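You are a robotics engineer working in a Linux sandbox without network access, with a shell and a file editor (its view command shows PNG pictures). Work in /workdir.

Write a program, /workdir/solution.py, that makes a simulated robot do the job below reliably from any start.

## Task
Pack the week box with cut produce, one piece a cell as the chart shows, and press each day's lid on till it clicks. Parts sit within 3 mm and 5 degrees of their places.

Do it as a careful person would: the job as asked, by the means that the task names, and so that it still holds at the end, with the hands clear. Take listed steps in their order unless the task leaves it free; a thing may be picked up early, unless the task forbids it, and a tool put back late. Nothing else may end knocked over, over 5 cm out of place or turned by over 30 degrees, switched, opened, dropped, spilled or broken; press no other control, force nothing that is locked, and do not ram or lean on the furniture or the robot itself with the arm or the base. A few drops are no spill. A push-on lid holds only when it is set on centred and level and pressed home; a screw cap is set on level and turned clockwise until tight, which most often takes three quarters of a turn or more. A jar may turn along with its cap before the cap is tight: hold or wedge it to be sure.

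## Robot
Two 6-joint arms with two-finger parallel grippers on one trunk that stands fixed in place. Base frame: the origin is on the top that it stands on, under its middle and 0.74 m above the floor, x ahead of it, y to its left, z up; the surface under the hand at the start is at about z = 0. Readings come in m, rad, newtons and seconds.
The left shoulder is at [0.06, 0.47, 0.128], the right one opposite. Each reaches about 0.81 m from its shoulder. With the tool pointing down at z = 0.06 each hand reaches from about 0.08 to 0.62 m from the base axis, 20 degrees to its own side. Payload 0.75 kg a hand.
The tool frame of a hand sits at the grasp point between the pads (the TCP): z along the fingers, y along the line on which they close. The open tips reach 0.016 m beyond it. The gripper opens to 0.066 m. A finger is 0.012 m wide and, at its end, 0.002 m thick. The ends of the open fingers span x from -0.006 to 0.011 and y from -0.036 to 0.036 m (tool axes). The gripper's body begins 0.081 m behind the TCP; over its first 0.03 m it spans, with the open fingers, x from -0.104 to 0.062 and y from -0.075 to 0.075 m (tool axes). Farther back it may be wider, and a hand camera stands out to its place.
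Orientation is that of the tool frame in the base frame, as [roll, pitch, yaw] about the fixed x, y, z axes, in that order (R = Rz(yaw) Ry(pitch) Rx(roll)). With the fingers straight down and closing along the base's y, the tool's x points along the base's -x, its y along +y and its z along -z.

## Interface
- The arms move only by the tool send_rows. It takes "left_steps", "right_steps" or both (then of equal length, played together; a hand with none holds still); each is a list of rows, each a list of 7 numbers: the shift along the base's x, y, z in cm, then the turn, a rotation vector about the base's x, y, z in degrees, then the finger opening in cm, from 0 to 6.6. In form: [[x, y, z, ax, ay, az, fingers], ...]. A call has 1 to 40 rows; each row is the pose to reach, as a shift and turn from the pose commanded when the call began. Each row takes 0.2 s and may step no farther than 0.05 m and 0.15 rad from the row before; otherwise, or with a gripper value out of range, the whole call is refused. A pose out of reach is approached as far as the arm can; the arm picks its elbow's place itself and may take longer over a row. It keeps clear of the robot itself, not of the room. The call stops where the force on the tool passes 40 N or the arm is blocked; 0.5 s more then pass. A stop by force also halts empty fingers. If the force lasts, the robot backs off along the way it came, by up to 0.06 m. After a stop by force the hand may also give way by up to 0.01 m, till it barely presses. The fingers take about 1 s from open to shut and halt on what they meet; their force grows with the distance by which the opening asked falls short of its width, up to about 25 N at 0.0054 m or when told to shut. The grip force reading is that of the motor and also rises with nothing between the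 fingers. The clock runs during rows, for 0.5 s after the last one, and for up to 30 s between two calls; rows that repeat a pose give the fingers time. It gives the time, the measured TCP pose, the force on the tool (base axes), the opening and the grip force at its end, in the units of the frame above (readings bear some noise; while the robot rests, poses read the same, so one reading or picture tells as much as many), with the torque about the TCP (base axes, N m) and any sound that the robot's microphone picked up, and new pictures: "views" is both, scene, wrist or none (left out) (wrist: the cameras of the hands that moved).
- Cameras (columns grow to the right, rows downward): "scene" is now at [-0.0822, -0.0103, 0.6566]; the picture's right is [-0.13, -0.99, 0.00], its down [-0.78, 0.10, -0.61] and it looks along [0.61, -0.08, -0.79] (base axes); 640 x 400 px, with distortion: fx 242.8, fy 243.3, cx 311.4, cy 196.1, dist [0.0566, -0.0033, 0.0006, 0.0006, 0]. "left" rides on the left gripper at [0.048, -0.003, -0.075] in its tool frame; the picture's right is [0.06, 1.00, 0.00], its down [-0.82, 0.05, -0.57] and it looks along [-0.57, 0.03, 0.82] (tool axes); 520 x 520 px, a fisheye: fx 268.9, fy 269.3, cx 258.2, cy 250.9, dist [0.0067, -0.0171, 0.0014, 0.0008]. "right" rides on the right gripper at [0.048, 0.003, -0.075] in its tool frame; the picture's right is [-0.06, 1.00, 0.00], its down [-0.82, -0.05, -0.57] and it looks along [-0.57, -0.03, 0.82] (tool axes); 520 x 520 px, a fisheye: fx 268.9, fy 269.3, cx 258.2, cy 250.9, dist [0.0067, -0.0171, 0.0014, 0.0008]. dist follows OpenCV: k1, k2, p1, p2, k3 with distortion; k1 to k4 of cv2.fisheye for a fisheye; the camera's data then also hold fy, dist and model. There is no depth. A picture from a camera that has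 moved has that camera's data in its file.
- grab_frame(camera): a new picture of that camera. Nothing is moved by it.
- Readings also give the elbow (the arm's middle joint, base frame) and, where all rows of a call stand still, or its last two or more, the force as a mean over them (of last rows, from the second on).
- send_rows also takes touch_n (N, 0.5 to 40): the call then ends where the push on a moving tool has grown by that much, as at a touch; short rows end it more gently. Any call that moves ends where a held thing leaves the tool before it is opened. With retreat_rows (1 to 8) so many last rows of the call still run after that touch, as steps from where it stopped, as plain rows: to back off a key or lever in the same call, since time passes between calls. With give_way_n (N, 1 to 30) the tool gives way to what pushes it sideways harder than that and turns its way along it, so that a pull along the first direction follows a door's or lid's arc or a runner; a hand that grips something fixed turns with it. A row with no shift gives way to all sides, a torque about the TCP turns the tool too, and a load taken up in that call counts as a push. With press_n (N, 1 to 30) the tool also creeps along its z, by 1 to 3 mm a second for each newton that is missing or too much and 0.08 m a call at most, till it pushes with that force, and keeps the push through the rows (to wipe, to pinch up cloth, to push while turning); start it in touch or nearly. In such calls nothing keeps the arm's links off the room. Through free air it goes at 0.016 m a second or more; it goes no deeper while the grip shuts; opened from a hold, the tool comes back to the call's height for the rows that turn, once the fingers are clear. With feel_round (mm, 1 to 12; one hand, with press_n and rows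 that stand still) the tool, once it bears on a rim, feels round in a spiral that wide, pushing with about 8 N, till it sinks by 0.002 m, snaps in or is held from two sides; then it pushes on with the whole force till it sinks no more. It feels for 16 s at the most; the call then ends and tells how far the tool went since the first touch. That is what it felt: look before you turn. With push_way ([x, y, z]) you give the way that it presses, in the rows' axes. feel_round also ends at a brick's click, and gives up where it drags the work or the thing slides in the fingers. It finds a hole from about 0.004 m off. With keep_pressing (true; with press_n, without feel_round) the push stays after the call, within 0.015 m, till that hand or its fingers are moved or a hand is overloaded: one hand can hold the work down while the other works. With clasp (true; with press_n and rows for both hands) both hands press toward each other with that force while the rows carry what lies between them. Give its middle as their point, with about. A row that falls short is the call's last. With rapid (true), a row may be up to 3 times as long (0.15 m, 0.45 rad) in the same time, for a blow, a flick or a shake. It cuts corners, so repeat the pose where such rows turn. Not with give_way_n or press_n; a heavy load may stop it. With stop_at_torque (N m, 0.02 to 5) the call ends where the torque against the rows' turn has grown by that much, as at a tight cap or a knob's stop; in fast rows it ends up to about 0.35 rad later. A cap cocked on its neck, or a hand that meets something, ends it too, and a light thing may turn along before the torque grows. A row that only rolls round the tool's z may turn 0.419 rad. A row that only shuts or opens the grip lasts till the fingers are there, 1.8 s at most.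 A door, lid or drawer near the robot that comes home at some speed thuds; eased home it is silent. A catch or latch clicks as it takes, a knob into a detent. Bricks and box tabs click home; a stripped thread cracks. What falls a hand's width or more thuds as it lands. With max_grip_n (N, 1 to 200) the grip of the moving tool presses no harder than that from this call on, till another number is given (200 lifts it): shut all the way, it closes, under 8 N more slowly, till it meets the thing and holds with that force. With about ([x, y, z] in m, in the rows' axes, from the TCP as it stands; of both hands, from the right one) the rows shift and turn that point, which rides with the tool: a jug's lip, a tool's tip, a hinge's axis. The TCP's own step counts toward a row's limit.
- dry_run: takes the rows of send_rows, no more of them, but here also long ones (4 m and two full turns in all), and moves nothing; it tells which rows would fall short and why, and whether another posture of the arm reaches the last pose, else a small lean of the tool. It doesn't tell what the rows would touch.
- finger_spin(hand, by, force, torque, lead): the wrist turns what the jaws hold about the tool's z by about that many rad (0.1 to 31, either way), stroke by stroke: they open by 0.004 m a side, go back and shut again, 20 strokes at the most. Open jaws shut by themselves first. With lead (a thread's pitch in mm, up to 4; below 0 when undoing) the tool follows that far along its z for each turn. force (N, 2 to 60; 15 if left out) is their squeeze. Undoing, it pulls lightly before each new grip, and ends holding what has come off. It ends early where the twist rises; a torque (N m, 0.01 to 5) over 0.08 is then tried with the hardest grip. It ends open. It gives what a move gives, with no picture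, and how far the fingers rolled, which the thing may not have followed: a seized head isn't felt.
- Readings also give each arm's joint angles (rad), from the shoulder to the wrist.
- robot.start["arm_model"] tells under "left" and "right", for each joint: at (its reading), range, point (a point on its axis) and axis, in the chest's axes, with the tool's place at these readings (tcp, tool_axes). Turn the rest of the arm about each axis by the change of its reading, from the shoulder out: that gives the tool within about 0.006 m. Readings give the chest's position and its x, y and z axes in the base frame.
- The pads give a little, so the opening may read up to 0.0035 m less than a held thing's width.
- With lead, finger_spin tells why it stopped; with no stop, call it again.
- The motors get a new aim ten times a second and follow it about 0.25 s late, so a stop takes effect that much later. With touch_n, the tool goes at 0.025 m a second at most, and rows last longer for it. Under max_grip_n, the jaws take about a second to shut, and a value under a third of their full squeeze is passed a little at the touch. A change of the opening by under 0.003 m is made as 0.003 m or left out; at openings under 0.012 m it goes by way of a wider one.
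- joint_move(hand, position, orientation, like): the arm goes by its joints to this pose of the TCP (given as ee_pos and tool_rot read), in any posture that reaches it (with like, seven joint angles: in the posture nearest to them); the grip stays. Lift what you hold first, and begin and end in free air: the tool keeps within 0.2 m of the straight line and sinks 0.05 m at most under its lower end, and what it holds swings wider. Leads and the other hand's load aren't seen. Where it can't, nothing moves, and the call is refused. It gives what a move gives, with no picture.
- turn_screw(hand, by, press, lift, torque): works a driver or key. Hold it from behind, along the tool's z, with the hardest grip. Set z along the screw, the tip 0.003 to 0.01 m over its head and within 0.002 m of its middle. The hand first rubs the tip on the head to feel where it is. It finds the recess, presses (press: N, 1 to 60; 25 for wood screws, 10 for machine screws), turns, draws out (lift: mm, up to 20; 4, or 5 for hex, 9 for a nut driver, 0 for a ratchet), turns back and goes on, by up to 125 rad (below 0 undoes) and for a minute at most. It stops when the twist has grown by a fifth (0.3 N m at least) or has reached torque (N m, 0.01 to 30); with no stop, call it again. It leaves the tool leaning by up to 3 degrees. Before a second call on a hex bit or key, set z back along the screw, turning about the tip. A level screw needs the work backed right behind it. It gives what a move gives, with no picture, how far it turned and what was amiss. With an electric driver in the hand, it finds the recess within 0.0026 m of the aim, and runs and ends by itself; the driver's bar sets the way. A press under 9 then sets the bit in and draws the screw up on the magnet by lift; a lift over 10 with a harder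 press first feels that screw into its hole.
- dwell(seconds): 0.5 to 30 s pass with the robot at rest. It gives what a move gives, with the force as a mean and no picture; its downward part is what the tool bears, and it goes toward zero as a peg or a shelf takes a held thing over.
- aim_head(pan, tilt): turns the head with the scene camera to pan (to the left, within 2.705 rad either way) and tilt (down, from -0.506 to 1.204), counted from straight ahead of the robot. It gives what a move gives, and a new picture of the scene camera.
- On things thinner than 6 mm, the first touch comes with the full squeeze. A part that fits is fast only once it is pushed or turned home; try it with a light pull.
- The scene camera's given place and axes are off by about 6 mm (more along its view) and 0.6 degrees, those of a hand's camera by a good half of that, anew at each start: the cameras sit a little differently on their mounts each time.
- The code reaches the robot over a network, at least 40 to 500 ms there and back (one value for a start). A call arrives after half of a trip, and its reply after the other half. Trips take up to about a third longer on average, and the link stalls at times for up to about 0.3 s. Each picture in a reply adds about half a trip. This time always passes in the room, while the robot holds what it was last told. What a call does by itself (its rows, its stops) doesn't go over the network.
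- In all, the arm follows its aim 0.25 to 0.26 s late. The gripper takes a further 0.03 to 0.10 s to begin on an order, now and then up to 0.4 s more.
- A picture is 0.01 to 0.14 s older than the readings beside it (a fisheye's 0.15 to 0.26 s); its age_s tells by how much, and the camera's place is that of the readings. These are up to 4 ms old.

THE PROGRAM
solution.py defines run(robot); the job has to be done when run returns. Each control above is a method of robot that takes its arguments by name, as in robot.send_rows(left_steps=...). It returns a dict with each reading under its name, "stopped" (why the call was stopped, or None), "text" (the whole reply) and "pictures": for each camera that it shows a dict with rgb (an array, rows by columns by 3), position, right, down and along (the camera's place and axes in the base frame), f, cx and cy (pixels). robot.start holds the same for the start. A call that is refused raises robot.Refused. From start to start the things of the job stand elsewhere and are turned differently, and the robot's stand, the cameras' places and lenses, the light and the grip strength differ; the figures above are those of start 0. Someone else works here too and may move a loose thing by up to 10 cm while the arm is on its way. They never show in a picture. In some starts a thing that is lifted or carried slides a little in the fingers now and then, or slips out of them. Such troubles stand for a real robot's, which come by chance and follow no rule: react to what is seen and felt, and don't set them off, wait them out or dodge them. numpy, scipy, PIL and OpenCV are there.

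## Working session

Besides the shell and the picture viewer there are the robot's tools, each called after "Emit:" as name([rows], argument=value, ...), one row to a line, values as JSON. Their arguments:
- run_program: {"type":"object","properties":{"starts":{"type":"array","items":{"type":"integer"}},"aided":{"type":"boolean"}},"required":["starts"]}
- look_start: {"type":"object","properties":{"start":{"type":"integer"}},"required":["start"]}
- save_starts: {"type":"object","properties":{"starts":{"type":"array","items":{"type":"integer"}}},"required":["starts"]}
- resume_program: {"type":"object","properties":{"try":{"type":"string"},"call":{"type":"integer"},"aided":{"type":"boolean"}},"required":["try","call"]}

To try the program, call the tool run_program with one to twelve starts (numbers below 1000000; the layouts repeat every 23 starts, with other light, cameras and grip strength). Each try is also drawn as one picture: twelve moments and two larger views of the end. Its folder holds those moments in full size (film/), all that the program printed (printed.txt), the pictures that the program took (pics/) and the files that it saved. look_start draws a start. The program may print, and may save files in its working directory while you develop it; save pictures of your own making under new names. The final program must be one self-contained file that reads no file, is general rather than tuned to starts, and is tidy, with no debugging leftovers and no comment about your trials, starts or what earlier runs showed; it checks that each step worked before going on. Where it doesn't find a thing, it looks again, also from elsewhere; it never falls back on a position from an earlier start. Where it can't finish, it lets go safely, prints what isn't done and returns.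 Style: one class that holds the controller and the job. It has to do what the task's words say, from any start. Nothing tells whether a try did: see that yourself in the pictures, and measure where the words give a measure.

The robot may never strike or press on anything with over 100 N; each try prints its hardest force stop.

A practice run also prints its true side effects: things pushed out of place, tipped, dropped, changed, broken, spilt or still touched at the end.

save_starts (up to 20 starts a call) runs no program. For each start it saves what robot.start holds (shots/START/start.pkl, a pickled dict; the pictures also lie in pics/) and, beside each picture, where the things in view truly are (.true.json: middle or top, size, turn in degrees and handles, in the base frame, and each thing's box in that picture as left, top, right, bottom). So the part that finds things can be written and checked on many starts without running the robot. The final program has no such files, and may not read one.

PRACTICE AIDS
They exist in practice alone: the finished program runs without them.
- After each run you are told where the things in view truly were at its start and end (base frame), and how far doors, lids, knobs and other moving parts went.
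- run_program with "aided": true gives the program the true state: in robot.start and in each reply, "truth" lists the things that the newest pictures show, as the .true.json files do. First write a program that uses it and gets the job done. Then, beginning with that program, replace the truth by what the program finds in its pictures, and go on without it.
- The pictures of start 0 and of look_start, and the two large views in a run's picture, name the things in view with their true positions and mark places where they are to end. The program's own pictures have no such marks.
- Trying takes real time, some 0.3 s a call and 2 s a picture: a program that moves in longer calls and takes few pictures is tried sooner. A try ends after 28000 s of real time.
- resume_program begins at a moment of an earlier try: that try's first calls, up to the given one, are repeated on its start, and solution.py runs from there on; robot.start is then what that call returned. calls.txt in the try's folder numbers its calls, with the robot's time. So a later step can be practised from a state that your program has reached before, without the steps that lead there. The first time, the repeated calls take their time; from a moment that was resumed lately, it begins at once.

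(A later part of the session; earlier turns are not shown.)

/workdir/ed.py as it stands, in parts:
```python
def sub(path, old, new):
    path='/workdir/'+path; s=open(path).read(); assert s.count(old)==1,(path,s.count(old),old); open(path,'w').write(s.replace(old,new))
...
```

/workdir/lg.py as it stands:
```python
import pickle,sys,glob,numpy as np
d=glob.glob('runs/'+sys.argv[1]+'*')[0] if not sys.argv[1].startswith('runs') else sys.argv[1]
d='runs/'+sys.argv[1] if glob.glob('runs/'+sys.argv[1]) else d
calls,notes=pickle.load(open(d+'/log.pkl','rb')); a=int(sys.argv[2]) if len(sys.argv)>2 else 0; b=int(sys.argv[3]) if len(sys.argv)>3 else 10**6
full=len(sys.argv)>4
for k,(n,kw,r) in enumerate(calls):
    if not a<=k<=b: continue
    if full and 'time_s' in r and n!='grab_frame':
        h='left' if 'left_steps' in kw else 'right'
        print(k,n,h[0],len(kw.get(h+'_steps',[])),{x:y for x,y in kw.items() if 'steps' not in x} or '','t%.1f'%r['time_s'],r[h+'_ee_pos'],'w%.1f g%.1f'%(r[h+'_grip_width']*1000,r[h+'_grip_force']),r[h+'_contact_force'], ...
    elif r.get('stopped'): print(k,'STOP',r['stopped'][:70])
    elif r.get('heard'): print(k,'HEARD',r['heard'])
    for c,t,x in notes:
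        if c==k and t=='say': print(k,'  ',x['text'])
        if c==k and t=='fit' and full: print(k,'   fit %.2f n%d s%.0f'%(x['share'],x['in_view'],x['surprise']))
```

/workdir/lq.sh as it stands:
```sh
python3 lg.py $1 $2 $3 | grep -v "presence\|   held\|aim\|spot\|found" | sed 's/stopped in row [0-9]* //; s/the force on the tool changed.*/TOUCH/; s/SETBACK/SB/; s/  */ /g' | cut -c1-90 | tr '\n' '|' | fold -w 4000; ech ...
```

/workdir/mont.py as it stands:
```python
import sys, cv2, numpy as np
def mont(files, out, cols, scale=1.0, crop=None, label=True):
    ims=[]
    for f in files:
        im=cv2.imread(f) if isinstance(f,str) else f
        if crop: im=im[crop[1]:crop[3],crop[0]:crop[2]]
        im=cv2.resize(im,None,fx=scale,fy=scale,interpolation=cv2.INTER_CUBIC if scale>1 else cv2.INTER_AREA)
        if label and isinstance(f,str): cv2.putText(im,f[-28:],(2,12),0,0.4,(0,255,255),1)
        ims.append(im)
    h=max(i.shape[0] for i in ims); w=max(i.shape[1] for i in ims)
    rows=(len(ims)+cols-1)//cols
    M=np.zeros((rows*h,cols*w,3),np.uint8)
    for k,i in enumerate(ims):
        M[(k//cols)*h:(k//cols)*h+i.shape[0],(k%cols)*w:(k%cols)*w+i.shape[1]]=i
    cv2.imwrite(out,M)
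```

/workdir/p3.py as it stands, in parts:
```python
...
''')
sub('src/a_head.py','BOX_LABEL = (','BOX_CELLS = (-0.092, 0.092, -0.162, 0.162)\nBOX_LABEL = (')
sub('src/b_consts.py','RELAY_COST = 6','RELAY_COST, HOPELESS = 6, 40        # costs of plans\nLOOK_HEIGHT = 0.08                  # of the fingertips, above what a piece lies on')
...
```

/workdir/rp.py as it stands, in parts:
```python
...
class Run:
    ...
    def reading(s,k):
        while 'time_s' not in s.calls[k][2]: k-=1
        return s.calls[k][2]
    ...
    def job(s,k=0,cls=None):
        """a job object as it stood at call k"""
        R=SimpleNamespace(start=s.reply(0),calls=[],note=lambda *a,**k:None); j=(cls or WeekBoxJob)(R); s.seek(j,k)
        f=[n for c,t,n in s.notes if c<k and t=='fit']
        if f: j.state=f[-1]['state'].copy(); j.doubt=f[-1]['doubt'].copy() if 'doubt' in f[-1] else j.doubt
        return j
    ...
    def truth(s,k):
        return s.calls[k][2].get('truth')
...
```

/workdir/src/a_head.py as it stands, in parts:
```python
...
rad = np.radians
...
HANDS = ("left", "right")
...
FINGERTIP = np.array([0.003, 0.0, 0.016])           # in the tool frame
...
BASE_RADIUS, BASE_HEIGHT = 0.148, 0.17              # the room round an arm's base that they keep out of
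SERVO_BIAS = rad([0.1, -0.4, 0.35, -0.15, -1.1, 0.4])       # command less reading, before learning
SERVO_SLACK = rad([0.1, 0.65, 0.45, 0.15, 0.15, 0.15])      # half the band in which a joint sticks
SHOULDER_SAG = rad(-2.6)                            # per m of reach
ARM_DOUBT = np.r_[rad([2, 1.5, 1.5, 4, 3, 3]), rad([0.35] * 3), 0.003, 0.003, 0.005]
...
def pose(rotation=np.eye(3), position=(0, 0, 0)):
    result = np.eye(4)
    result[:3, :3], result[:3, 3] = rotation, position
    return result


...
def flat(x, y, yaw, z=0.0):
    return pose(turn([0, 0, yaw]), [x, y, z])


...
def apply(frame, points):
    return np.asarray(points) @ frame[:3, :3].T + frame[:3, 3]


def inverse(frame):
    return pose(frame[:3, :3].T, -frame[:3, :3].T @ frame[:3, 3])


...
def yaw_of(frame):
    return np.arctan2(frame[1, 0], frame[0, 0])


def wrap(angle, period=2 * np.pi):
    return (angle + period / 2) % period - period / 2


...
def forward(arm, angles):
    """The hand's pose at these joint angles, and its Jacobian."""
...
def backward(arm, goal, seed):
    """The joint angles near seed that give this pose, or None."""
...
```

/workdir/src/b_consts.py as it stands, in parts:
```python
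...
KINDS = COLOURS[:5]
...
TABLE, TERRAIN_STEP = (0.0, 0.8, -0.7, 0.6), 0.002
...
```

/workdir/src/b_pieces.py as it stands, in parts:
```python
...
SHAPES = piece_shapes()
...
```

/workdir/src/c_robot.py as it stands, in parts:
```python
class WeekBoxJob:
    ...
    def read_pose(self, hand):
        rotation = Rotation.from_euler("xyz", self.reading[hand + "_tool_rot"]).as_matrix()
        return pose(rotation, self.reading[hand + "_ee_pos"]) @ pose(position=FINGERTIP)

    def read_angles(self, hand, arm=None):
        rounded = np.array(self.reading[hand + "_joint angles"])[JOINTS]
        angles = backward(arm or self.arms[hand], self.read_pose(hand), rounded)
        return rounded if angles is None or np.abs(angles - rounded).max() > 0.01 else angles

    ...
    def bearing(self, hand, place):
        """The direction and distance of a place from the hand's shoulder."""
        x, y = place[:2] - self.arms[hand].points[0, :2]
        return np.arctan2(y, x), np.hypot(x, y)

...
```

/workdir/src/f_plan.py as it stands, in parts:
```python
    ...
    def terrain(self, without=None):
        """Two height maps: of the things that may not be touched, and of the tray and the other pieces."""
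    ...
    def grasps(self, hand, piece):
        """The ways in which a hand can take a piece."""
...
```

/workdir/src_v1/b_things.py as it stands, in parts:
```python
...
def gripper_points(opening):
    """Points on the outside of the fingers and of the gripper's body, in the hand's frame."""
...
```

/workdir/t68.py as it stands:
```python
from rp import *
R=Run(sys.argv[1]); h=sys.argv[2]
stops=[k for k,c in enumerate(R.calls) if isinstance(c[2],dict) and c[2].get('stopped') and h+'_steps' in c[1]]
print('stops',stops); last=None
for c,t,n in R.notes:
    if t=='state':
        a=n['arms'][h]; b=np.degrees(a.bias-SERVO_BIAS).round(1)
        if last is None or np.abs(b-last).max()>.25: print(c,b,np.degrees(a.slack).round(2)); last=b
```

```bash
cd /workdir && python3 t68.py 025_start61 left | head -30; python3 t68.py 025_start54 left | head -12; python3 t68.py 025_start54 right | head; python3 - <<'E'
from rp import *
R=Run('025_start61'); last={}
for k,(n,kw,r) in enumerate(R.calls):
    for x in (r.get('truth') or []):
        if any(x['name'].startswith(a) for a in KINDS): continue
        c=np.array(x['centre'])
        if x['name'] not in last or np.linalg.norm(c-last[x['name']])>.003: print(k,x['name'],c,x.get('size')); last[x['name']]=c
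E
```

```text
stops [222, 223, 224, 225, 226, 260, 261, 273, 289, 691, 692, 693, 706]
0 [0. 0. 0. 0. 0. 0.] [0.1  0.65 0.45 0.15 0.15 0.15]
36 [-0.  -0.4 -0.6  0.2  0.9 -0.3] [0.14 0.62 0.59 0.14 0.18 0.14]
54 [-0.2 -0.8 -0.6  0.3  1.1 -0.6] [0.13 0.7  0.47 0.13 0.2  0.16]
64 [-0.1 -0.9 -0.2  0.2  0.9 -0.4] [0.11 0.74 0.49 0.12 0.16 0.14]
96 [-0.1 -0.7 -0.6  0.2  0.9 -0.4] [0.07 0.73 0.33 0.13 0.06 0.18]
106 [ 0.  -0.4 -0.7  0.1  1.  -0.1] [0.12 0.8  0.38 0.12 0.1  0.21]
163 [ 0.  -0.7 -0.5  0.1  0.7 -0.2] [0.1  0.82 0.23 0.04 0.07 0.17]
176 [-0.2 -0.5 -1.   0.2  1.1 -0.4] [0.12 0.84 0.15 0.06 0.04 0.13]
198 [ 0.  -0.3 -1.4  0.2  1.4 -0.4] [0.12 0.82 0.22 0.08 0.09 0.2 ]
207 [ 0.  -0.5 -1.   0.   1.1 -0.2] [0.16 0.82 0.24 0.07 0.08 0.13]
280 [ 0.  -0.5 -0.7  0.1  1.1 -0.5] [0.09 0.73 0.35 0.04 0.05 0.09]
340 [-0.  -0.2 -1.3  0.1  1.3 -0.3] [0.14 0.85 0.39 0.14 0.07 0.21]
343 [-0.  -0.3 -0.8  0.   1.2 -0.1] [0.14 0.81 0.42 0.14 0.13 0.21]
355 [-0.2 -0.5 -0.9  0.1  1.1 -0.4] [0.11 0.81 0.34 0.12 0.08 0.23]
392 [-0.3 -0.4 -0.7  0.2  0.9 -0.7] [0.16 0.69 0.39 0.14 0.08 0.18]
409 [-0.4 -0.1 -0.9  0.3  1.  -0.7] [0.16 0.64 0.42 0.13 0.1  0.19]
422 [-0.3 -0.6 -0.7  0.1  1.1 -0.6] [0.15 0.56 0.43 0.16 0.14 0.15]
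439 [-0.4 -0.2 -0.6  0.2  1.  -0.8] [0.18 0.51 0.43 0.14 0.11 0.11]
454 [-0.2 -0.4 -0.9  0.2  1.1 -0.5] [0.2  0.53 0.45 0.14 0.07 0.14]
475 [-0.3 -0.1 -1.   0.3  1.1 -0.6] [0.2  0.47 0.46 0.13 0.06 0.11]
488 [-0.3  0.1 -1.5  0.   1.6 -0.6] [0.15 0.49 0.43 0.17 0.1  0.07]
505 [-0.6  0.2 -1.2  0.2  1.3 -0.9] [0.2  0.46 0.39 0.14 0.06 0.04]
519 [-0.2 -0.  -1.2  0.   1.3 -0.5] [0.2  0.52 0.39 0.13 0.08 0.07]
578 [-0.2  0.3 -1.4  0.2  1.3 -0.5] [0.2  0.58 0.38 0.07 0.08 0.05]
617 [-0.2  0.2 -1.   0.5  1.1 -0.8] [0.15 0.75 0.69 0.13 0.26 0.07]
629 [-0.3  0.3 -1.4  0.4  1.3 -0.6] [0.14 0.71 0.54 0.15 0.24 0.04]
641 [-0.5  0.3 -1.1  0.6  0.8 -1.3] [0.13 0.6  0.52 0.2  0.25 0.06]
655 [-0.3  0.3 -1.5  0.5  1.5 -0.7] [0.07 0.54 0.52 0.21 0.22 0.05]
681 [-0.3  0.2 -1.3  0.6  1.1 -1. ] [0.1  0.46 0.6  0.28 0.29 0.05]
stops [44, 147, 192, 316, 406]
0 [0. 0. 0. 0. 0. 0.] [0.1  0.65 0.45 0.15 0.15 0.15]
34 [-0.1 -0.4 -1.1  0.2  1.3 -0.4] [0.13 0.66 0.56 0.17 0.26 0.14]
51 [-0.2 -0.5 -0.6  0.   0.9 -0.2] [0.09 0.64 0.49 0.11 0.28 0.11]
75 [-0.1 -0.1 -1.2  0.2  1.3 -0.5] [0.08 0.66 0.46 0.13 0.25 0.13]
85 [-0.  -0.5 -0.6  0.2  1.  -0.4] [0.06 0.64 0.45 0.14 0.19 0.1 ]
123 [-0.3 -0.5 -0.8  0.3  1.  -0.4] [0.06 0.81 0.4  0.13 0.17 0.04]
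141 [-0.  -0.8 -0.5  0.2  1.1 -0.3] [0.07 0.8  0.5  0.1  0.12 0.07]
162 [-0.2 -0.5 -0.6  0.1  0.9 -0.4] [0.09 0.81 0.45 0.13 0.12 0.06]
180 [-0.2 -0.5 -0.4  0.1  0.6 -0.4] [0.1  0.86 0.38 0.12 0.07 0.14]
198 [-0.1 -0.5 -0.6  0.1  0.9 -0.5] [0.13 0.88 0.46 0.12 0.13 0.14]
210 [-0.1 -0.5 -1.   0.2  1.2 -0.5] [0.11 0.79 0.49 0.11 0.11 0.11]
stops [423]
0 [0. 0. 0. 0. 0. 0.] [0.1  0.65 0.45 0.15 0.15 0.15]
34 [-0.1 -0.3 -0.9  0.2  1.2 -0.5] [0.17 0.59 0.44 0.19 0.16 0.18]
230 [-0.2 -0.6 -0.8 -0.   1.2 -0.4] [0.12 0.69 0.4  0.16 0.16 0.12]
257 [-0.2 -0.4 -1.3  0.1  1.4 -0.4] [0.12 0.73 0.32 0.14 0.12 0.16]
307 [ 0.1 -0.2 -1.2  0.2  1.3 -0.4] [0.03 0.74 0.31 0.13 0.14 0.19]
348 [-0.1 -0.  -1.7  0.2  1.5 -0.5] [0.03 0.81 0.25 0.14 0.05 0.21]
384 [ 0.3  0.1 -1.7  0.2  1.5  0. ] [0.03 0.74 0.37 0.1  0.12 0.07]
400 [-0.  -0.  -1.5  0.2  1.3 -0.4] [0.03 0.71 0.4  0.07 0.15 0.04]
437 [-0.1 -0.3 -0.8  0.3  1.  -0.6] [0.07 0.73 0.46 0.07 0.16 0.11]
0 week box [ 0.265 -0.146  0.03 ] [0.332, 0.212, 0.06]
```

View /workdir/runs/025_start61/film.png

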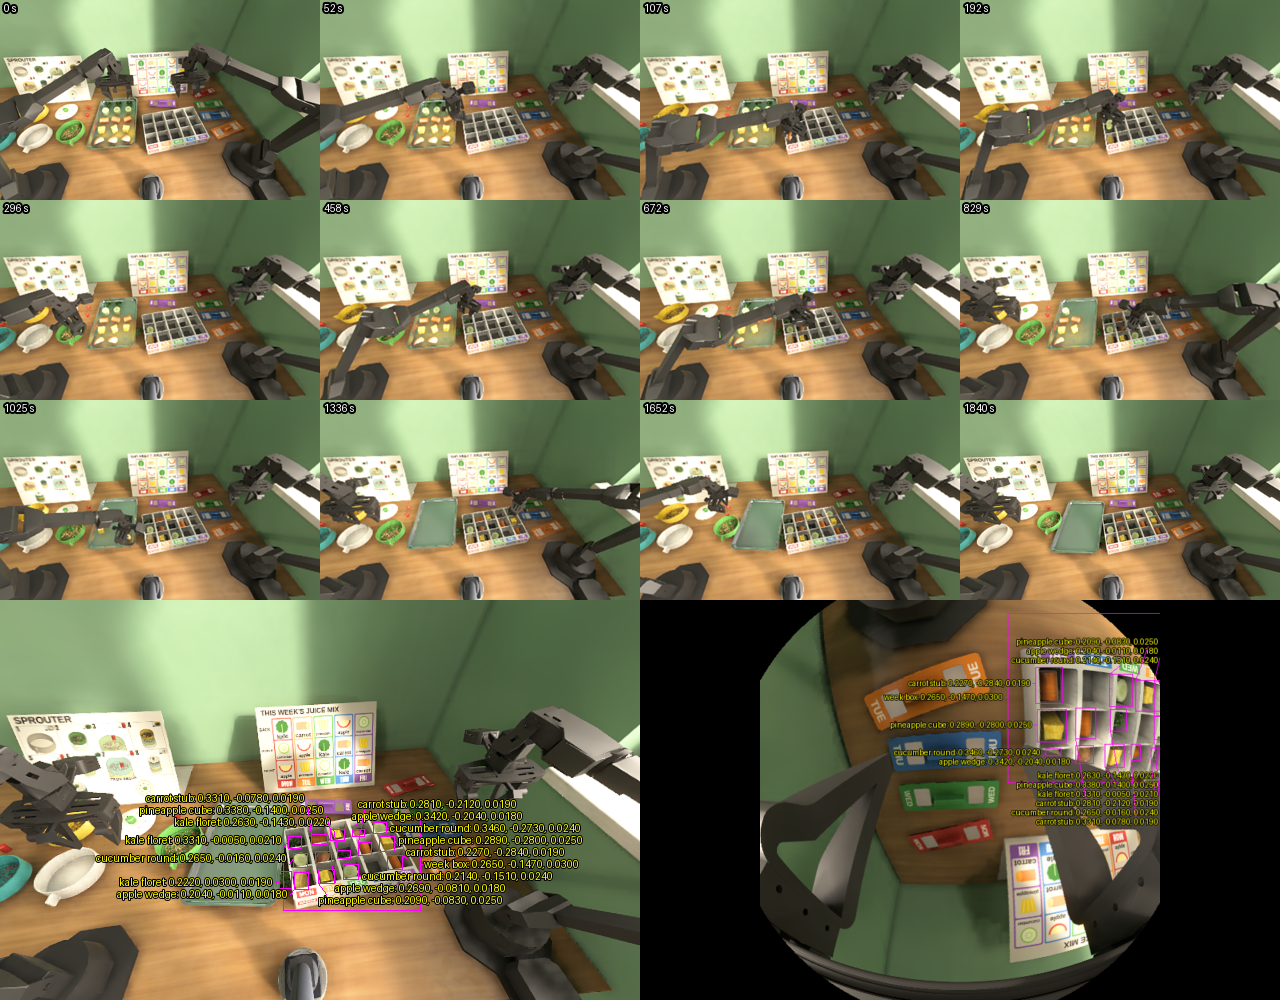

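```bash
cd /workdir && cat > t70.py <<'E'
from rp import *
X=[];Y=[];H=[]
for name in sys.argv[1:]:
  R=Run(name); j=R.job(0)
  for c,t,n in R.notes:
    if t=='sent' and not n['adrift'] and not n['guarded']:
        h=n['hand']; j.reading=R.reading(c); arm=j.arms[h]; q=j.read_angles(h)
        if j.read_pose(h)[2,3]<.07: continue
        qc=backward(arm,n['command']@pose(position=FINGERTIP),q)
        if qc is None: continue
        F=forward(arm,q)[0]; d,reach=j.bearing(h,F[:3,3]); reach=np.linalg.norm(F[:2,3]-arm.points[1,:2])
        el=np.array(j.reading[h+'_elbow']); fore=np.linalg.norm(F[:2,3]-el[:2]); up=np.linalg.norm(el[:2]-arm.points[1,:2])*np.sign((el[:2]-arm.points[1,:2])@(F[:2,3]-arm.points[1,:2]))
        X.append((reach,fore,up)); Y.append(np.degrees(qc-q)); H.append((name,h))
X=np.array(X);Y=np.array(Y); print(len(X))
for key in sorted(set(H)):
    m=np.array([h==key for h in H]); A=np.c_[np.ones(m.sum()),X[m,0]-.41]
    co=np.linalg.lstsq(A,Y[m],rcond=None)[0]; print(key,m.sum(),co[0].round(2),co[1].round(2),(Y[m]-A@co).std(0).round(2))
for cols in ([0],[1],[0,1],[1,2]):
    A=np.c_[np.ones(len(X)),X[:,cols]-X[:,cols].mean(0)]; co=np.linalg.lstsq(A,Y,rcond=None)[0]; print(cols,X[:,cols].mean(0).round(3),co.round(2).tolist(),(Y-A@co).std(0).round(2))
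E
python3 t70.py 025_start54 025_start61
```

```text
535
('025_start54', 'left') 131 [ 0.05 -0.67 -0.59 -0.02 -0.01  0.02] [-0.49 -4.07  1.28  0.14 -0.6  -0.18] [0.18 0.35 0.48 0.12 0.28 0.21]
('025_start54', 'right') 85 [ 0.04 -0.73 -0.77  0.02  0.16 -0.04] [-0.41 -2.97 -0.76 -0.09  0.41 -0.61] [0.19 0.31 0.47 0.13 0.28 0.24]
('025_start61', 'left') 232 [-0.04 -0.69 -0.6   0.03  0.01 -0.06] [ 0.48 -3.71  0.52 -0.43 -0.2   0.91] [0.19 0.42 0.5  0.16 0.31 0.25]
('025_start61', 'right') 87 [-0.01 -0.74 -0.53  0.01 -0.04 -0.05] [-0.23 -2.48 -0.41 -0.02 -0.12 -0.  ] [0.27 0.32 0.4  0.14 0.3  0.24]
[0] [0.416] [[-0.0, -0.74, -0.59, 0.02, 0.02, -0.03], [-0.0, -3.37, 0.27, -0.18, -0.18, 0.26]] [0.21 0.38 0.49 0.15 0.31 0.25]
[1] [0.305] [[-0.0, -0.74, -0.59, 0.02, 0.02, -0.03], [0.44, -7.61, 1.58, -0.34, -0.89, 1.17]] [0.21 0.53 0.49 0.15 0.31 0.25]
[0, 1] [0.416 0.305] [[-0.0, -0.74, -0.59, 0.02, 0.02, -0.03], [-0.07, -3.45, 0.12, -0.2, -0.11, 0.17], [0.62, 0.67, 1.3, 0.14, -0.63, 0.75]] [0.21 0.38 0.49 0.15 0.31 0.25]
[1, 2] [0.305 0.112] [[-0.0, -0.74, -0.59, 0.02, 0.02, -0.03], [0.55, -2.78, 1.41, -0.06, -0.74, 0.92], [-0.07, -3.44, 0.12, -0.2, -0.11, 0.17]] [0.21 0.38 0.49 0.15 0.31 0.25]
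```

```bash
cd /workdir && bash lq.sh 025_start61 600 790 | cut -c1-5000
```

```text
600 cand kale 6 [ 0.341 -0.033 0.04 ] 0.43/inf|605 cand kale 6 [0.282 0.45 0. ] 0.49/0.48|607 look left kale 0.50 off 5|609 look left kale 0.47 off 7|609 pick left kale [0.28 0.451 0.013] h30 t0 c0.1|616 SB the grip on the kale is 2 mm wide|619 cand kale 6 [0.335 0.382 0. ] 0.54/0.48|621 look left kale 0.45 off 6|623 look left kale 0.44 off 0|623 pick left kale [0.337 0.377 0.013] h0 t0 c0.0|628 SB the grip on the kale is 0 mm wide|631 cand kale 6 [0.281 0.402 0. ] 0.53/0.48|633 look left kale 0.54 off 6|635 look left kale 0.51 off 1|635 pick left kale [0.277 0.398 0.013] h50 t0 c0.4|640 SB the grip on the kale is 2 mm wide|643 cand kale 6 [0.349 0.337 0. ] 0.49/0.48|645 look left kale 0.46 off 3|647 look left kale 0.50 off 18|649 look left kale 0.49 off 7|649 pick left kale [0.358 0.357 0.013] h15 t0 c0.1|654 SB the grip on the kale is 9 mm wide|657 cand kale 6 [0.372 0.351 0. ] 0.54/0.48|659 look left kale 0.49 off 6|661 look left kale 0.49 off 6|661 pick left kale [0.362 0.352 0.013] h-15 t0 c0.0|667 SB the grip on the kale is 9 mm wide|670 cand kale 6 [0.301 0.386 0. ] 0.53/0.48|672 look left kale 0.50 off 6|674 look left kale 0.50 off 1|674 pick left kale [0.295 0.384 0.013] h55 t0 c0.5|680 SB the grip on the kale is 3 mm wide|683 cand kale 6 [0.373 0.319 0. ] 0.50/0.48|685 look left kale 0.46 off 11|687 look left kale 0.45 off 9|687 pick left kale [0.375 0.319 0.013] h0 t0 c0.1|691 STOP (left hand): TOUCH|692 STOP (left hand): TOUCH|693 STOP (left hand): TOUCH|693 SB the fingers didn't get down round the kale|697 cand kale 6 [0.388 0.337 0. ] 0.52/0.48|699 look left kale 0.48 off 2|701 look left kale 0.49 off 7|701 pick left kale [0.393 0.339 0.013] h-90 t0 c0.4|706 STOP (left hand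): TOUCH|709 SB the grip on the kale is 2 mm wide|713 cand kale 6 [0.301 0.366 0. ] 0.54/0.72|713 cand kale 6 [0.37 0.346 0. ] 0.54/0.48|715 look left kale 0.45 off 16|717 cand kale 6 [0.37 0.346 0. ] 0.55/0.72|717 cand kale 6 [0.303 0.369 0. ] 0.51/0.72|719 cand kale 6 [0.3 0.359 0. ] 0.43/0.48|719 cand kale 6 [0.332 0.298 0. ] 0.41/0.48|721 cand kale 6 [0.362 0.302 0. ] 0.39/0.48|723 cand kale 6 [0.244 0.033 0. ] 0.55/0.48|727 cand kale 6 [0.328 0.004 0.04 ] 0.56/inf|731 cand kale 6 [0.232 0.031 0. ] 0.75/0.72|731 cand kale 6 [0.313 0.004 0.04 ] 0.65/inf|736 cand kale 6 [ 0.341 -0.033 0.04 ] 0.46/inf|738 cand kale 6 [ 0.262 -0.153 0.04 ] 0.59/inf|738 cand kale 6 [ 0.312 -0.038 0.04 ] 0.38/inf|749 cand kale 6 [0.301 0.364 0. ] 0.52/0.48|751 look left kale 0.57 off 7|753 look left kale 0.56 off 1|753 pick left kale [0.294 0.363 0.013] h50 t0 c0.5|758 SB the grip on the kale is 4 mm wide|761 cand kale 6 [0.379 0.345 0. ] 0.50/0.48|763 look left kale 0.42 off 5|765 look left kale 0.45 off 1|765 pick left kale [0.381 0.341 0.013] h35 t0 c0.3|771 SB the grip on the kale is 0 mm wide|774 cand kale 6 [0.39 0.344 0. ] 0.55/0.72|774 cand kale 6 [0.321 0.364 0. ] 0.51/0.48|776 look left kale 0.53 off 2|778 look left kale 0.55 off 2|778 pick left kale [0.32 0.366 0.013] h40 t0 c0.3|783 SB the grip on the kale is 5 mm wide|
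```

```bash
cd /workdir && python3 - <<'E'
from ed import *
p='src/a_head.py'
sub(p,"SERVO_BIAS = rad([0.1, -0.4, 0.35, -0.15, -1.1, 0.4])       #","SERVO_BIAS = rad([0, -0.72, -0.6, 0, 0, 0])                 #")
sub(p,"SHOULDER_SAG = rad(-2.6)","SHOULDER_SAG = rad(-3.4)")
E
cat t57.py; bash lq.sh 024_start57 150 240 | cut -c1-3000; grep -n "def gripper_points" -A22 src/b_things.py src/a_head.py | cut -d- -f3-
```

```text
from t19 import *
r=Run(sys.argv[1]); ims=[]
for k in map(int,sys.argv[2:]):
    v=r.view(k); T=[t for t in r.truth(k) or [] if t['name'].split()[0] in KINDS]
    P=[best_piece(v,shapes_of(t['name'].split()[0]),np.r_[t['centre'][:2],t['foot_top_z'][0]],0.014) for t in T if in_view(v,t['centre'])[0]]
    im=drawp(v,P,1.3); cv2.putText(im,str(k),(5,20),0,.7,(255,255,255),2); ims.append(im)
mont(ims,'v/a.png',min(len(ims),2 if len(ims)<5 else 3),1)
151 cand apple 0 [0.208 0.153 0.004] 0.71/0.40|153 look left apple 0.58 off 5|155 look left apple 0.55 off 11|158 look left apple 0.79 off 13|160 look left apple none|160 SB the apple isn't where it was|163 cand apple 0 [0.207 0.152 0.004] 0.73/0.72|165 look left apple 0.60 off 3|167 look left apple none|167 SB the apple isn't where it was|170 cand apple 0 [0.206 0.152 0.004] 0.73/0.72|172 look left apple 0.61 off 3|174 look left apple none|174 SB the apple isn't where it was|177 cand apple 0 [0.206 0.152 0.004] 0.74/0.72|179 look left apple 0.60 off 3|181 look left apple 0.69 off 2|181 pick left apple [0.163 0.244 0.004] h-65 t18 c1.7|184 STOP (left hand): TOUCH|185 STOP (left hand): TOUCH|189 DROP tray apple [0.156 0.26 0.077]|190 SB dropped|193 cand apple 0 [0.185 0.267 0.004] 0.52/0.40|195 look left apple none|199 cand apple 0 [0.178 0.028 0. ] 0.45/0.48|203 look left apple 0.33 off 2|208 cand apple 0 [0.216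 0.003 0. ] 0.40/0.72|210 cand apple 0 [0.177 0.032 0. ] 0.43/0.48|218 cand apple 0 [0.309 0.021 0. ] 0.40/0.72|220 cand apple 0 [ 0.204 -0.03 0.04 ] 0.47/0.72|220 cand apple 0 [ 0.253 -0.068 0.04 ] 0.41/0.48|220 cand apple 0 [ 0.21 -0.176 0.04 ] 0.40/0.72|220 cand apple 0 [ 0.212 -0.28 0.04 ] 0.39/0.72|222 cand apple 0 [ 0.317 -0.067 0.04 ] 0.39/0.48|224 cand apple 0 [ 0.38 -0.067 0.04 ] 0.44/0.48|226 cand apple 0 [ 0.212 -0.303 0.04 ] 0.43/0.72|226 cand apple 0 [ 0.259 -0.266 0.04 ] 0.41/0.48|226 cand apple 0 [ 0.21 -0.234 0.04 ] 0.38/0.72|228 cand apple 0 [ 0.207 -0.302 0.04 ] 0.40/0.72|228 cand apple 1 [ 0.256 -0.203 0.04 ] 0.40/0.48|228 cand apple 0 [ 0.369 -0.2 0.04 ] 0.38/0.48|230 cand apple 0 [ 0.381 -0.198 0.04 ] 0.43/0.48|233 cand apple 0 [0.185 0.269 0.004] 0.68/0.40|235 look left apple none|237 cand apple 0 [0.186 0.267 0.004] 0.68/0.72|239 cand apple 1 [0.187 0.27 0.004] 0.63/0.72|
src/b_things.py:121:def gripper_points(opening):
    """Points on the outside of the fingers and of the gripper's body, in the hand's frame."""
    behind = np.linspace(0, 0.06, 9)
    fingers = [np.stack([x, side * (opening / 2 + thick), -behind], 1)
               for side in (-1, 1) for x in (-0.005 - 0.367 * behind, 0 * behind, 0.006 + 0.198 * behind)
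               for thick in (0 * behind, 0.003 + 0.44 * behind)]
    return np.vstack(fingers + [plane_points((-0.107, 0.062, -0.075, 0.075), 0.0185, -0.093).reshape(-1, 3)])


def depth_in_cell(heading, width, off_centre):
    """How far below the rim the fingertips may go to let go of a piece of this width."""
    c, s = np.sort(np.abs([np.cos(heading), np.sin(heading)]))[::-1]
    room = CELL_HALF - 0.001 - off_centre - c * (width / 2 + 0.0045) - s * 0.006
    return np.clip(room / (0.44 * c + 0.3 * s), 0.003, 0.022)
```

```bash
cd /workdir && cat t19.py | head -30; python3 t57.py 024_start57 153 158 160 167 195 235; python3 - <<'E'
from rp import *
R=Run('024_start57')
for k in (153,158,160,167,195,235):
    print(k,[(t['centre'],t['size'],t['yaw'],t.get('tilt')) for t in R.truth(k) if t['name'].startswith('apple')])
print([t for t in R.truth(153) if t['name'].startswith('apple')][0])
E
```

```text
from rp import *
COL=dict(apple=(0,0,255),carrot=(0,140,255),cucumber=(0,255,0),kale=(255,255,0),pineapple=(255,0,255))
def drawp(v,P,scale=1.5):
    im=draw(v,[],scale)
    for p in P:
        h=cv2.convexHull(np.float32((project(v,apply(p.frame,p.shape.points))+.5)*scale-.5)); cv2.polylines(im,[np.int32(h*8)],True,COL[p.kind],1,cv2.LINE_AA,3)
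        cv2.putText(im,'%.2f'%p.score+('' if p.shape.usual else '*'),tuple(np.int32(h.mean(0)[0]-[14,0])),0,.42,(255,0,0),1,cv2.LINE_AA)
    return im
if __name__=='__main__':
  ims=[]
  for n,i in (('006_start2',11),('006_start2',13),('008_start5',22),('008_start4',20)):
    r=Run(n); v=r.view(r.views()[i]); t=time.time()
    P=find_pieces(v,plane_points((.17,.55,.04,.32),.04,.004).reshape(-1,3),[s for s in SHAPES if s.usual]); print(len(P),time.time()-t)
    ims.append(drawp(v,P))
  mont(ims,'v/a.png',2)
153 [([0.152, 0.247, 0.018], [0.053, 0.041, 0.028], -65.0, 0), ([0.199, 0.153, 0.015], [0.053, 0.041, 0.028], -150.0, 166), ([0.243, -0.021, 0.018], [0.053, 0.041, 0.028], -33.0, 116)]
158 [([0.152, 0.247, 0.018], [0.053, 0.041, 0.028], -65.0, 0), ([0.199, 0.153, 0.015], [0.053, 0.041, 0.028], -150.0, 166), ([0.243, -0.021, 0.018], [0.053, 0.041, 0.028], -33.0, 116)]
160 [([0.152, 0.247, 0.018], [0.053, 0.041, 0.028], -65.0, 0), ([0.199, 0.153, 0.015], [0.053, 0.041, 0.028], -150.0, 166), ([0.243, -0.021, 0.018], [0.053, 0.041, 0.028], -33.0, 116)]
167 [([0.152, 0.247, 0.018], [0.053, 0.041, 0.028], -65.0, 0), ([0.199, 0.153, 0.015], [0.053, 0.041, 0.028], -150.0, 166), ([0.243, -0.021, 0.018], [0.053, 0.041, 0.028], -33.0, 116)]
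195 [([0.175, 0.273, 0.017], [0.053, 0.041, 0.028], -66.0, 148), ([0.198, 0.152, 0.015], [0.053, 0.041, 0.028], -150.0, 166), ([0.243, -0.021, 0.018], [0.053, 0.041, 0.028], -33.0, 116)]
235 [([0.175, 0.273, 0.017], [0.053, 0.041, 0.028], -66.0, 148), ([0.198, 0.152, 0.015], [0.053, 0.041, 0.028], -150.0, 166), ([0.243, -0.021, 0.018], [0.053, 0.041, 0.028], -33.0, 116)]
{'name': 'apple wedge', 'centre': [0.152, 0.247, 0.018], 'size': [0.053, 0.041, 0.028], 'yaw': -65.0, 'tilt': 0, 'foot_top_z': [0.004, 0.031]}
```

View /workdir/v/a.png

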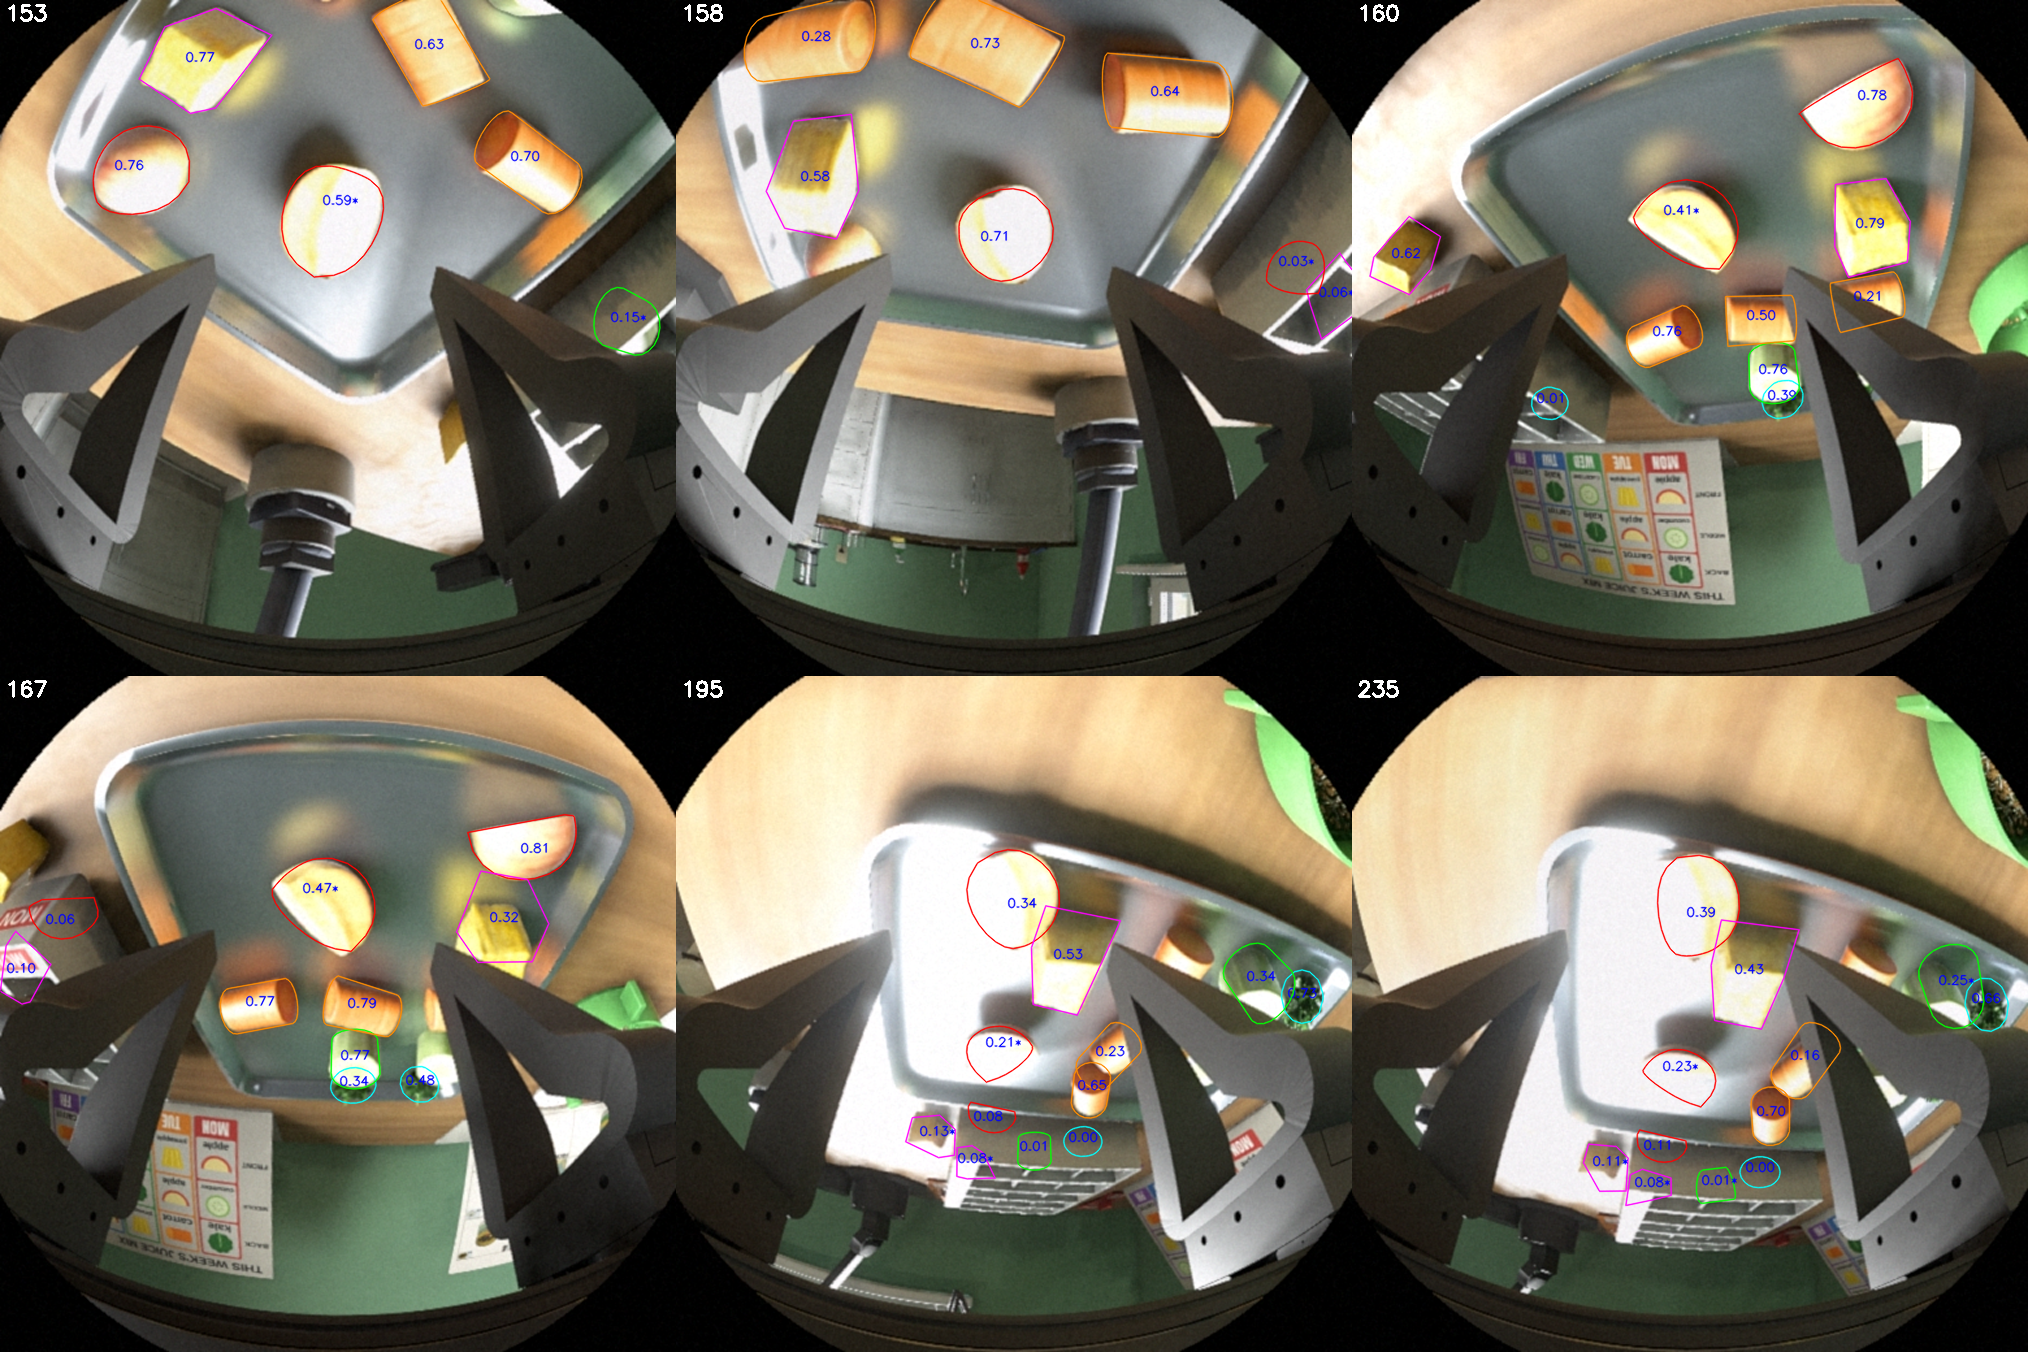

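```bash
cd /workdir && cat > t71.py <<'E'
from rp import *
def restore(R,k):
    c,n=[(c,n) for c,t,n in R.notes if t=='state' and c<=k][-1]; j=R.job(k)
    for a in ('packed','closed','tray','card','lids','chart','lost_at','right_edge','phantoms','failed','arms'): setattr(j,a,n[a])
    j.pieces=[SimpleNamespace(shape=SHAPES[i],kind=SHAPES[i].kind,frame=f,score=s) for i,f,s in n['pieces']]
    return j
if __name__=='__main__':
  R=Run(sys.argv[1]); k=int(sys.argv[2]); j=restore(R,k); sh=SHAPES[int(sys.argv[3])]; x,y,yaw=map(float,sys.argv[4:7])
  p=SimpleNamespace(shape=sh,kind=sh.kind,frame=flat(x,y,rad(yaw)),score=1)
  print(apply(inverse(j.box),p.frame[:3,3]),apply(inverse(j.tray),p.frame[:3,3]),np.degrees(yaw_of(j.box)))
  T=j.terrain(p)
  for h in HANDS:
    for g in sorted(j.grasps(h,p),key=lambda g:g.cost)[:5]:
        P=apply(g.goal,gripper_points(g.opening)); cells=np.int32((P[:,:2]-TABLE[::2])/TERRAIN_STEP+.5); f,l=(np.maximum(t[tuple(cells.T)]-np.maximum(P[:,2],.006),0) for t in T)
        print(h,'%.1f h%.0f t%.0f o%.0f firm %.4f loose %.4f sum %.3f'%(g.cost,np.degrees(wrap(yaw_of(g.goal)+np.pi)),np.degrees(g.tilt),g.opening*1000,f.max(),l.max(),l.sum()),gripper_points(g.opening)[f.argmax()])
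E
python3 t71.py 025_start61 731 6 .222 .030 5;  python3 t71.py 025_start61 731 6 .232 .031 5; python3 t57.py 025_start61 723 731
```

```text
[-0.037  0.18   0.   ] [-0.1186 -0.1467  0.    ] 5.053483743079266
left 9.3 h-85 t18 o61 firm 0.0000 loose 0.0000 sum 0.000 [-0.005  -0.0305 -0.    ]
left 9.7 h-85 t24 o61 firm 0.0000 loose 0.0000 sum 0.000 [-0.005  -0.0305 -0.    ]
left 40.1 h-85 t12 o61 firm 0.0104 loose 0.0000 sum 0.000 [-0.0188 -0.0305 -0.0375]
left 90.2 h-85 t6 o61 firm 0.0272 loose 0.0000 sum 0.000 [-0.0133 -0.0305 -0.0225]
left 116.0 h-85 t0 o61 firm 0.0360 loose 0.0000 sum 0.000 [-0.0105 -0.0305 -0.015 ]
right 93.5 h95 t0 o61 firm 0.0285 loose 0.0000 sum 0.000 [ 0.0105 -0.0305 -0.0225]
right 119.5 h95 t6 o61 firm 0.0370 loose 0.0000 sum 0.000 [ 0.009  -0.0305 -0.015 ]
right 123.5 h95 t12 o61 firm 0.0382 loose 0.0000 sum 0.000 [ 0.009  -0.0305 -0.015 ]
right 127.8 h95 t18 o61 firm 0.0395 loose 0.0000 sum 0.000 [ 0.009  -0.0305 -0.015 ]
right 151.3 h95 t24 o61 firm 0.0472 loose 0.0000 sum 0.000 [ 0.0075 -0.0305 -0.0075]
[-0.027   0.1801  0.    ] [-0.1088 -0.1447  0.    ] 5.053483743079266
left 9.3 h-85 t18 o61 firm 0.0000 loose 0.0000 sum 0.000 [-0.005  -0.0305 -0.    ]
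left 9.7 h-85 t24 o61 firm 0.0000 loose 0.0000 sum 0.000 [-0.005  -0.0305 -0.    ]
left 63.8 h-85 t12 o61 firm 0.0183 loose 0.0000 sum 0.000 [-0.016  -0.0305 -0.03  ]
left 90.2 h-85 t6 o61 firm 0.0272 loose 0.0000 sum 0.000 [-0.0133 -0.0305 -0.0225]
left 116.0 h-85 t0 o61 firm 0.0360 loose 0.0000 sum 0.000 [-0.0105 -0.0305 -0.015 ]
right 93.6 h95 t0 o61 firm 0.0285 loose 0.0000 sum 0.000 [ 0.0105 -0.0434 -0.0225]
right 119.5 h95 t6 o61 firm 0.0370 loose 0.0000 sum 0.000 [ 0.009   0.0305 -0.015 ]
right 123.5 h95 t12 o61 firm 0.0382 loose 0.0000 sum 0.000 [ 0.009  -0.0305 -0.015 ]
right 147.8 h95 t18 o61 firm 0.0462 loose 0.0000 sum 0.000 [ 0.0075  0.0305 -0.0075]
right 151.3 h95 t24 o61 firm 0.0472 loose 0.0000 sum 0.000 [ 0.0075  0.0305 -0.0075]
```

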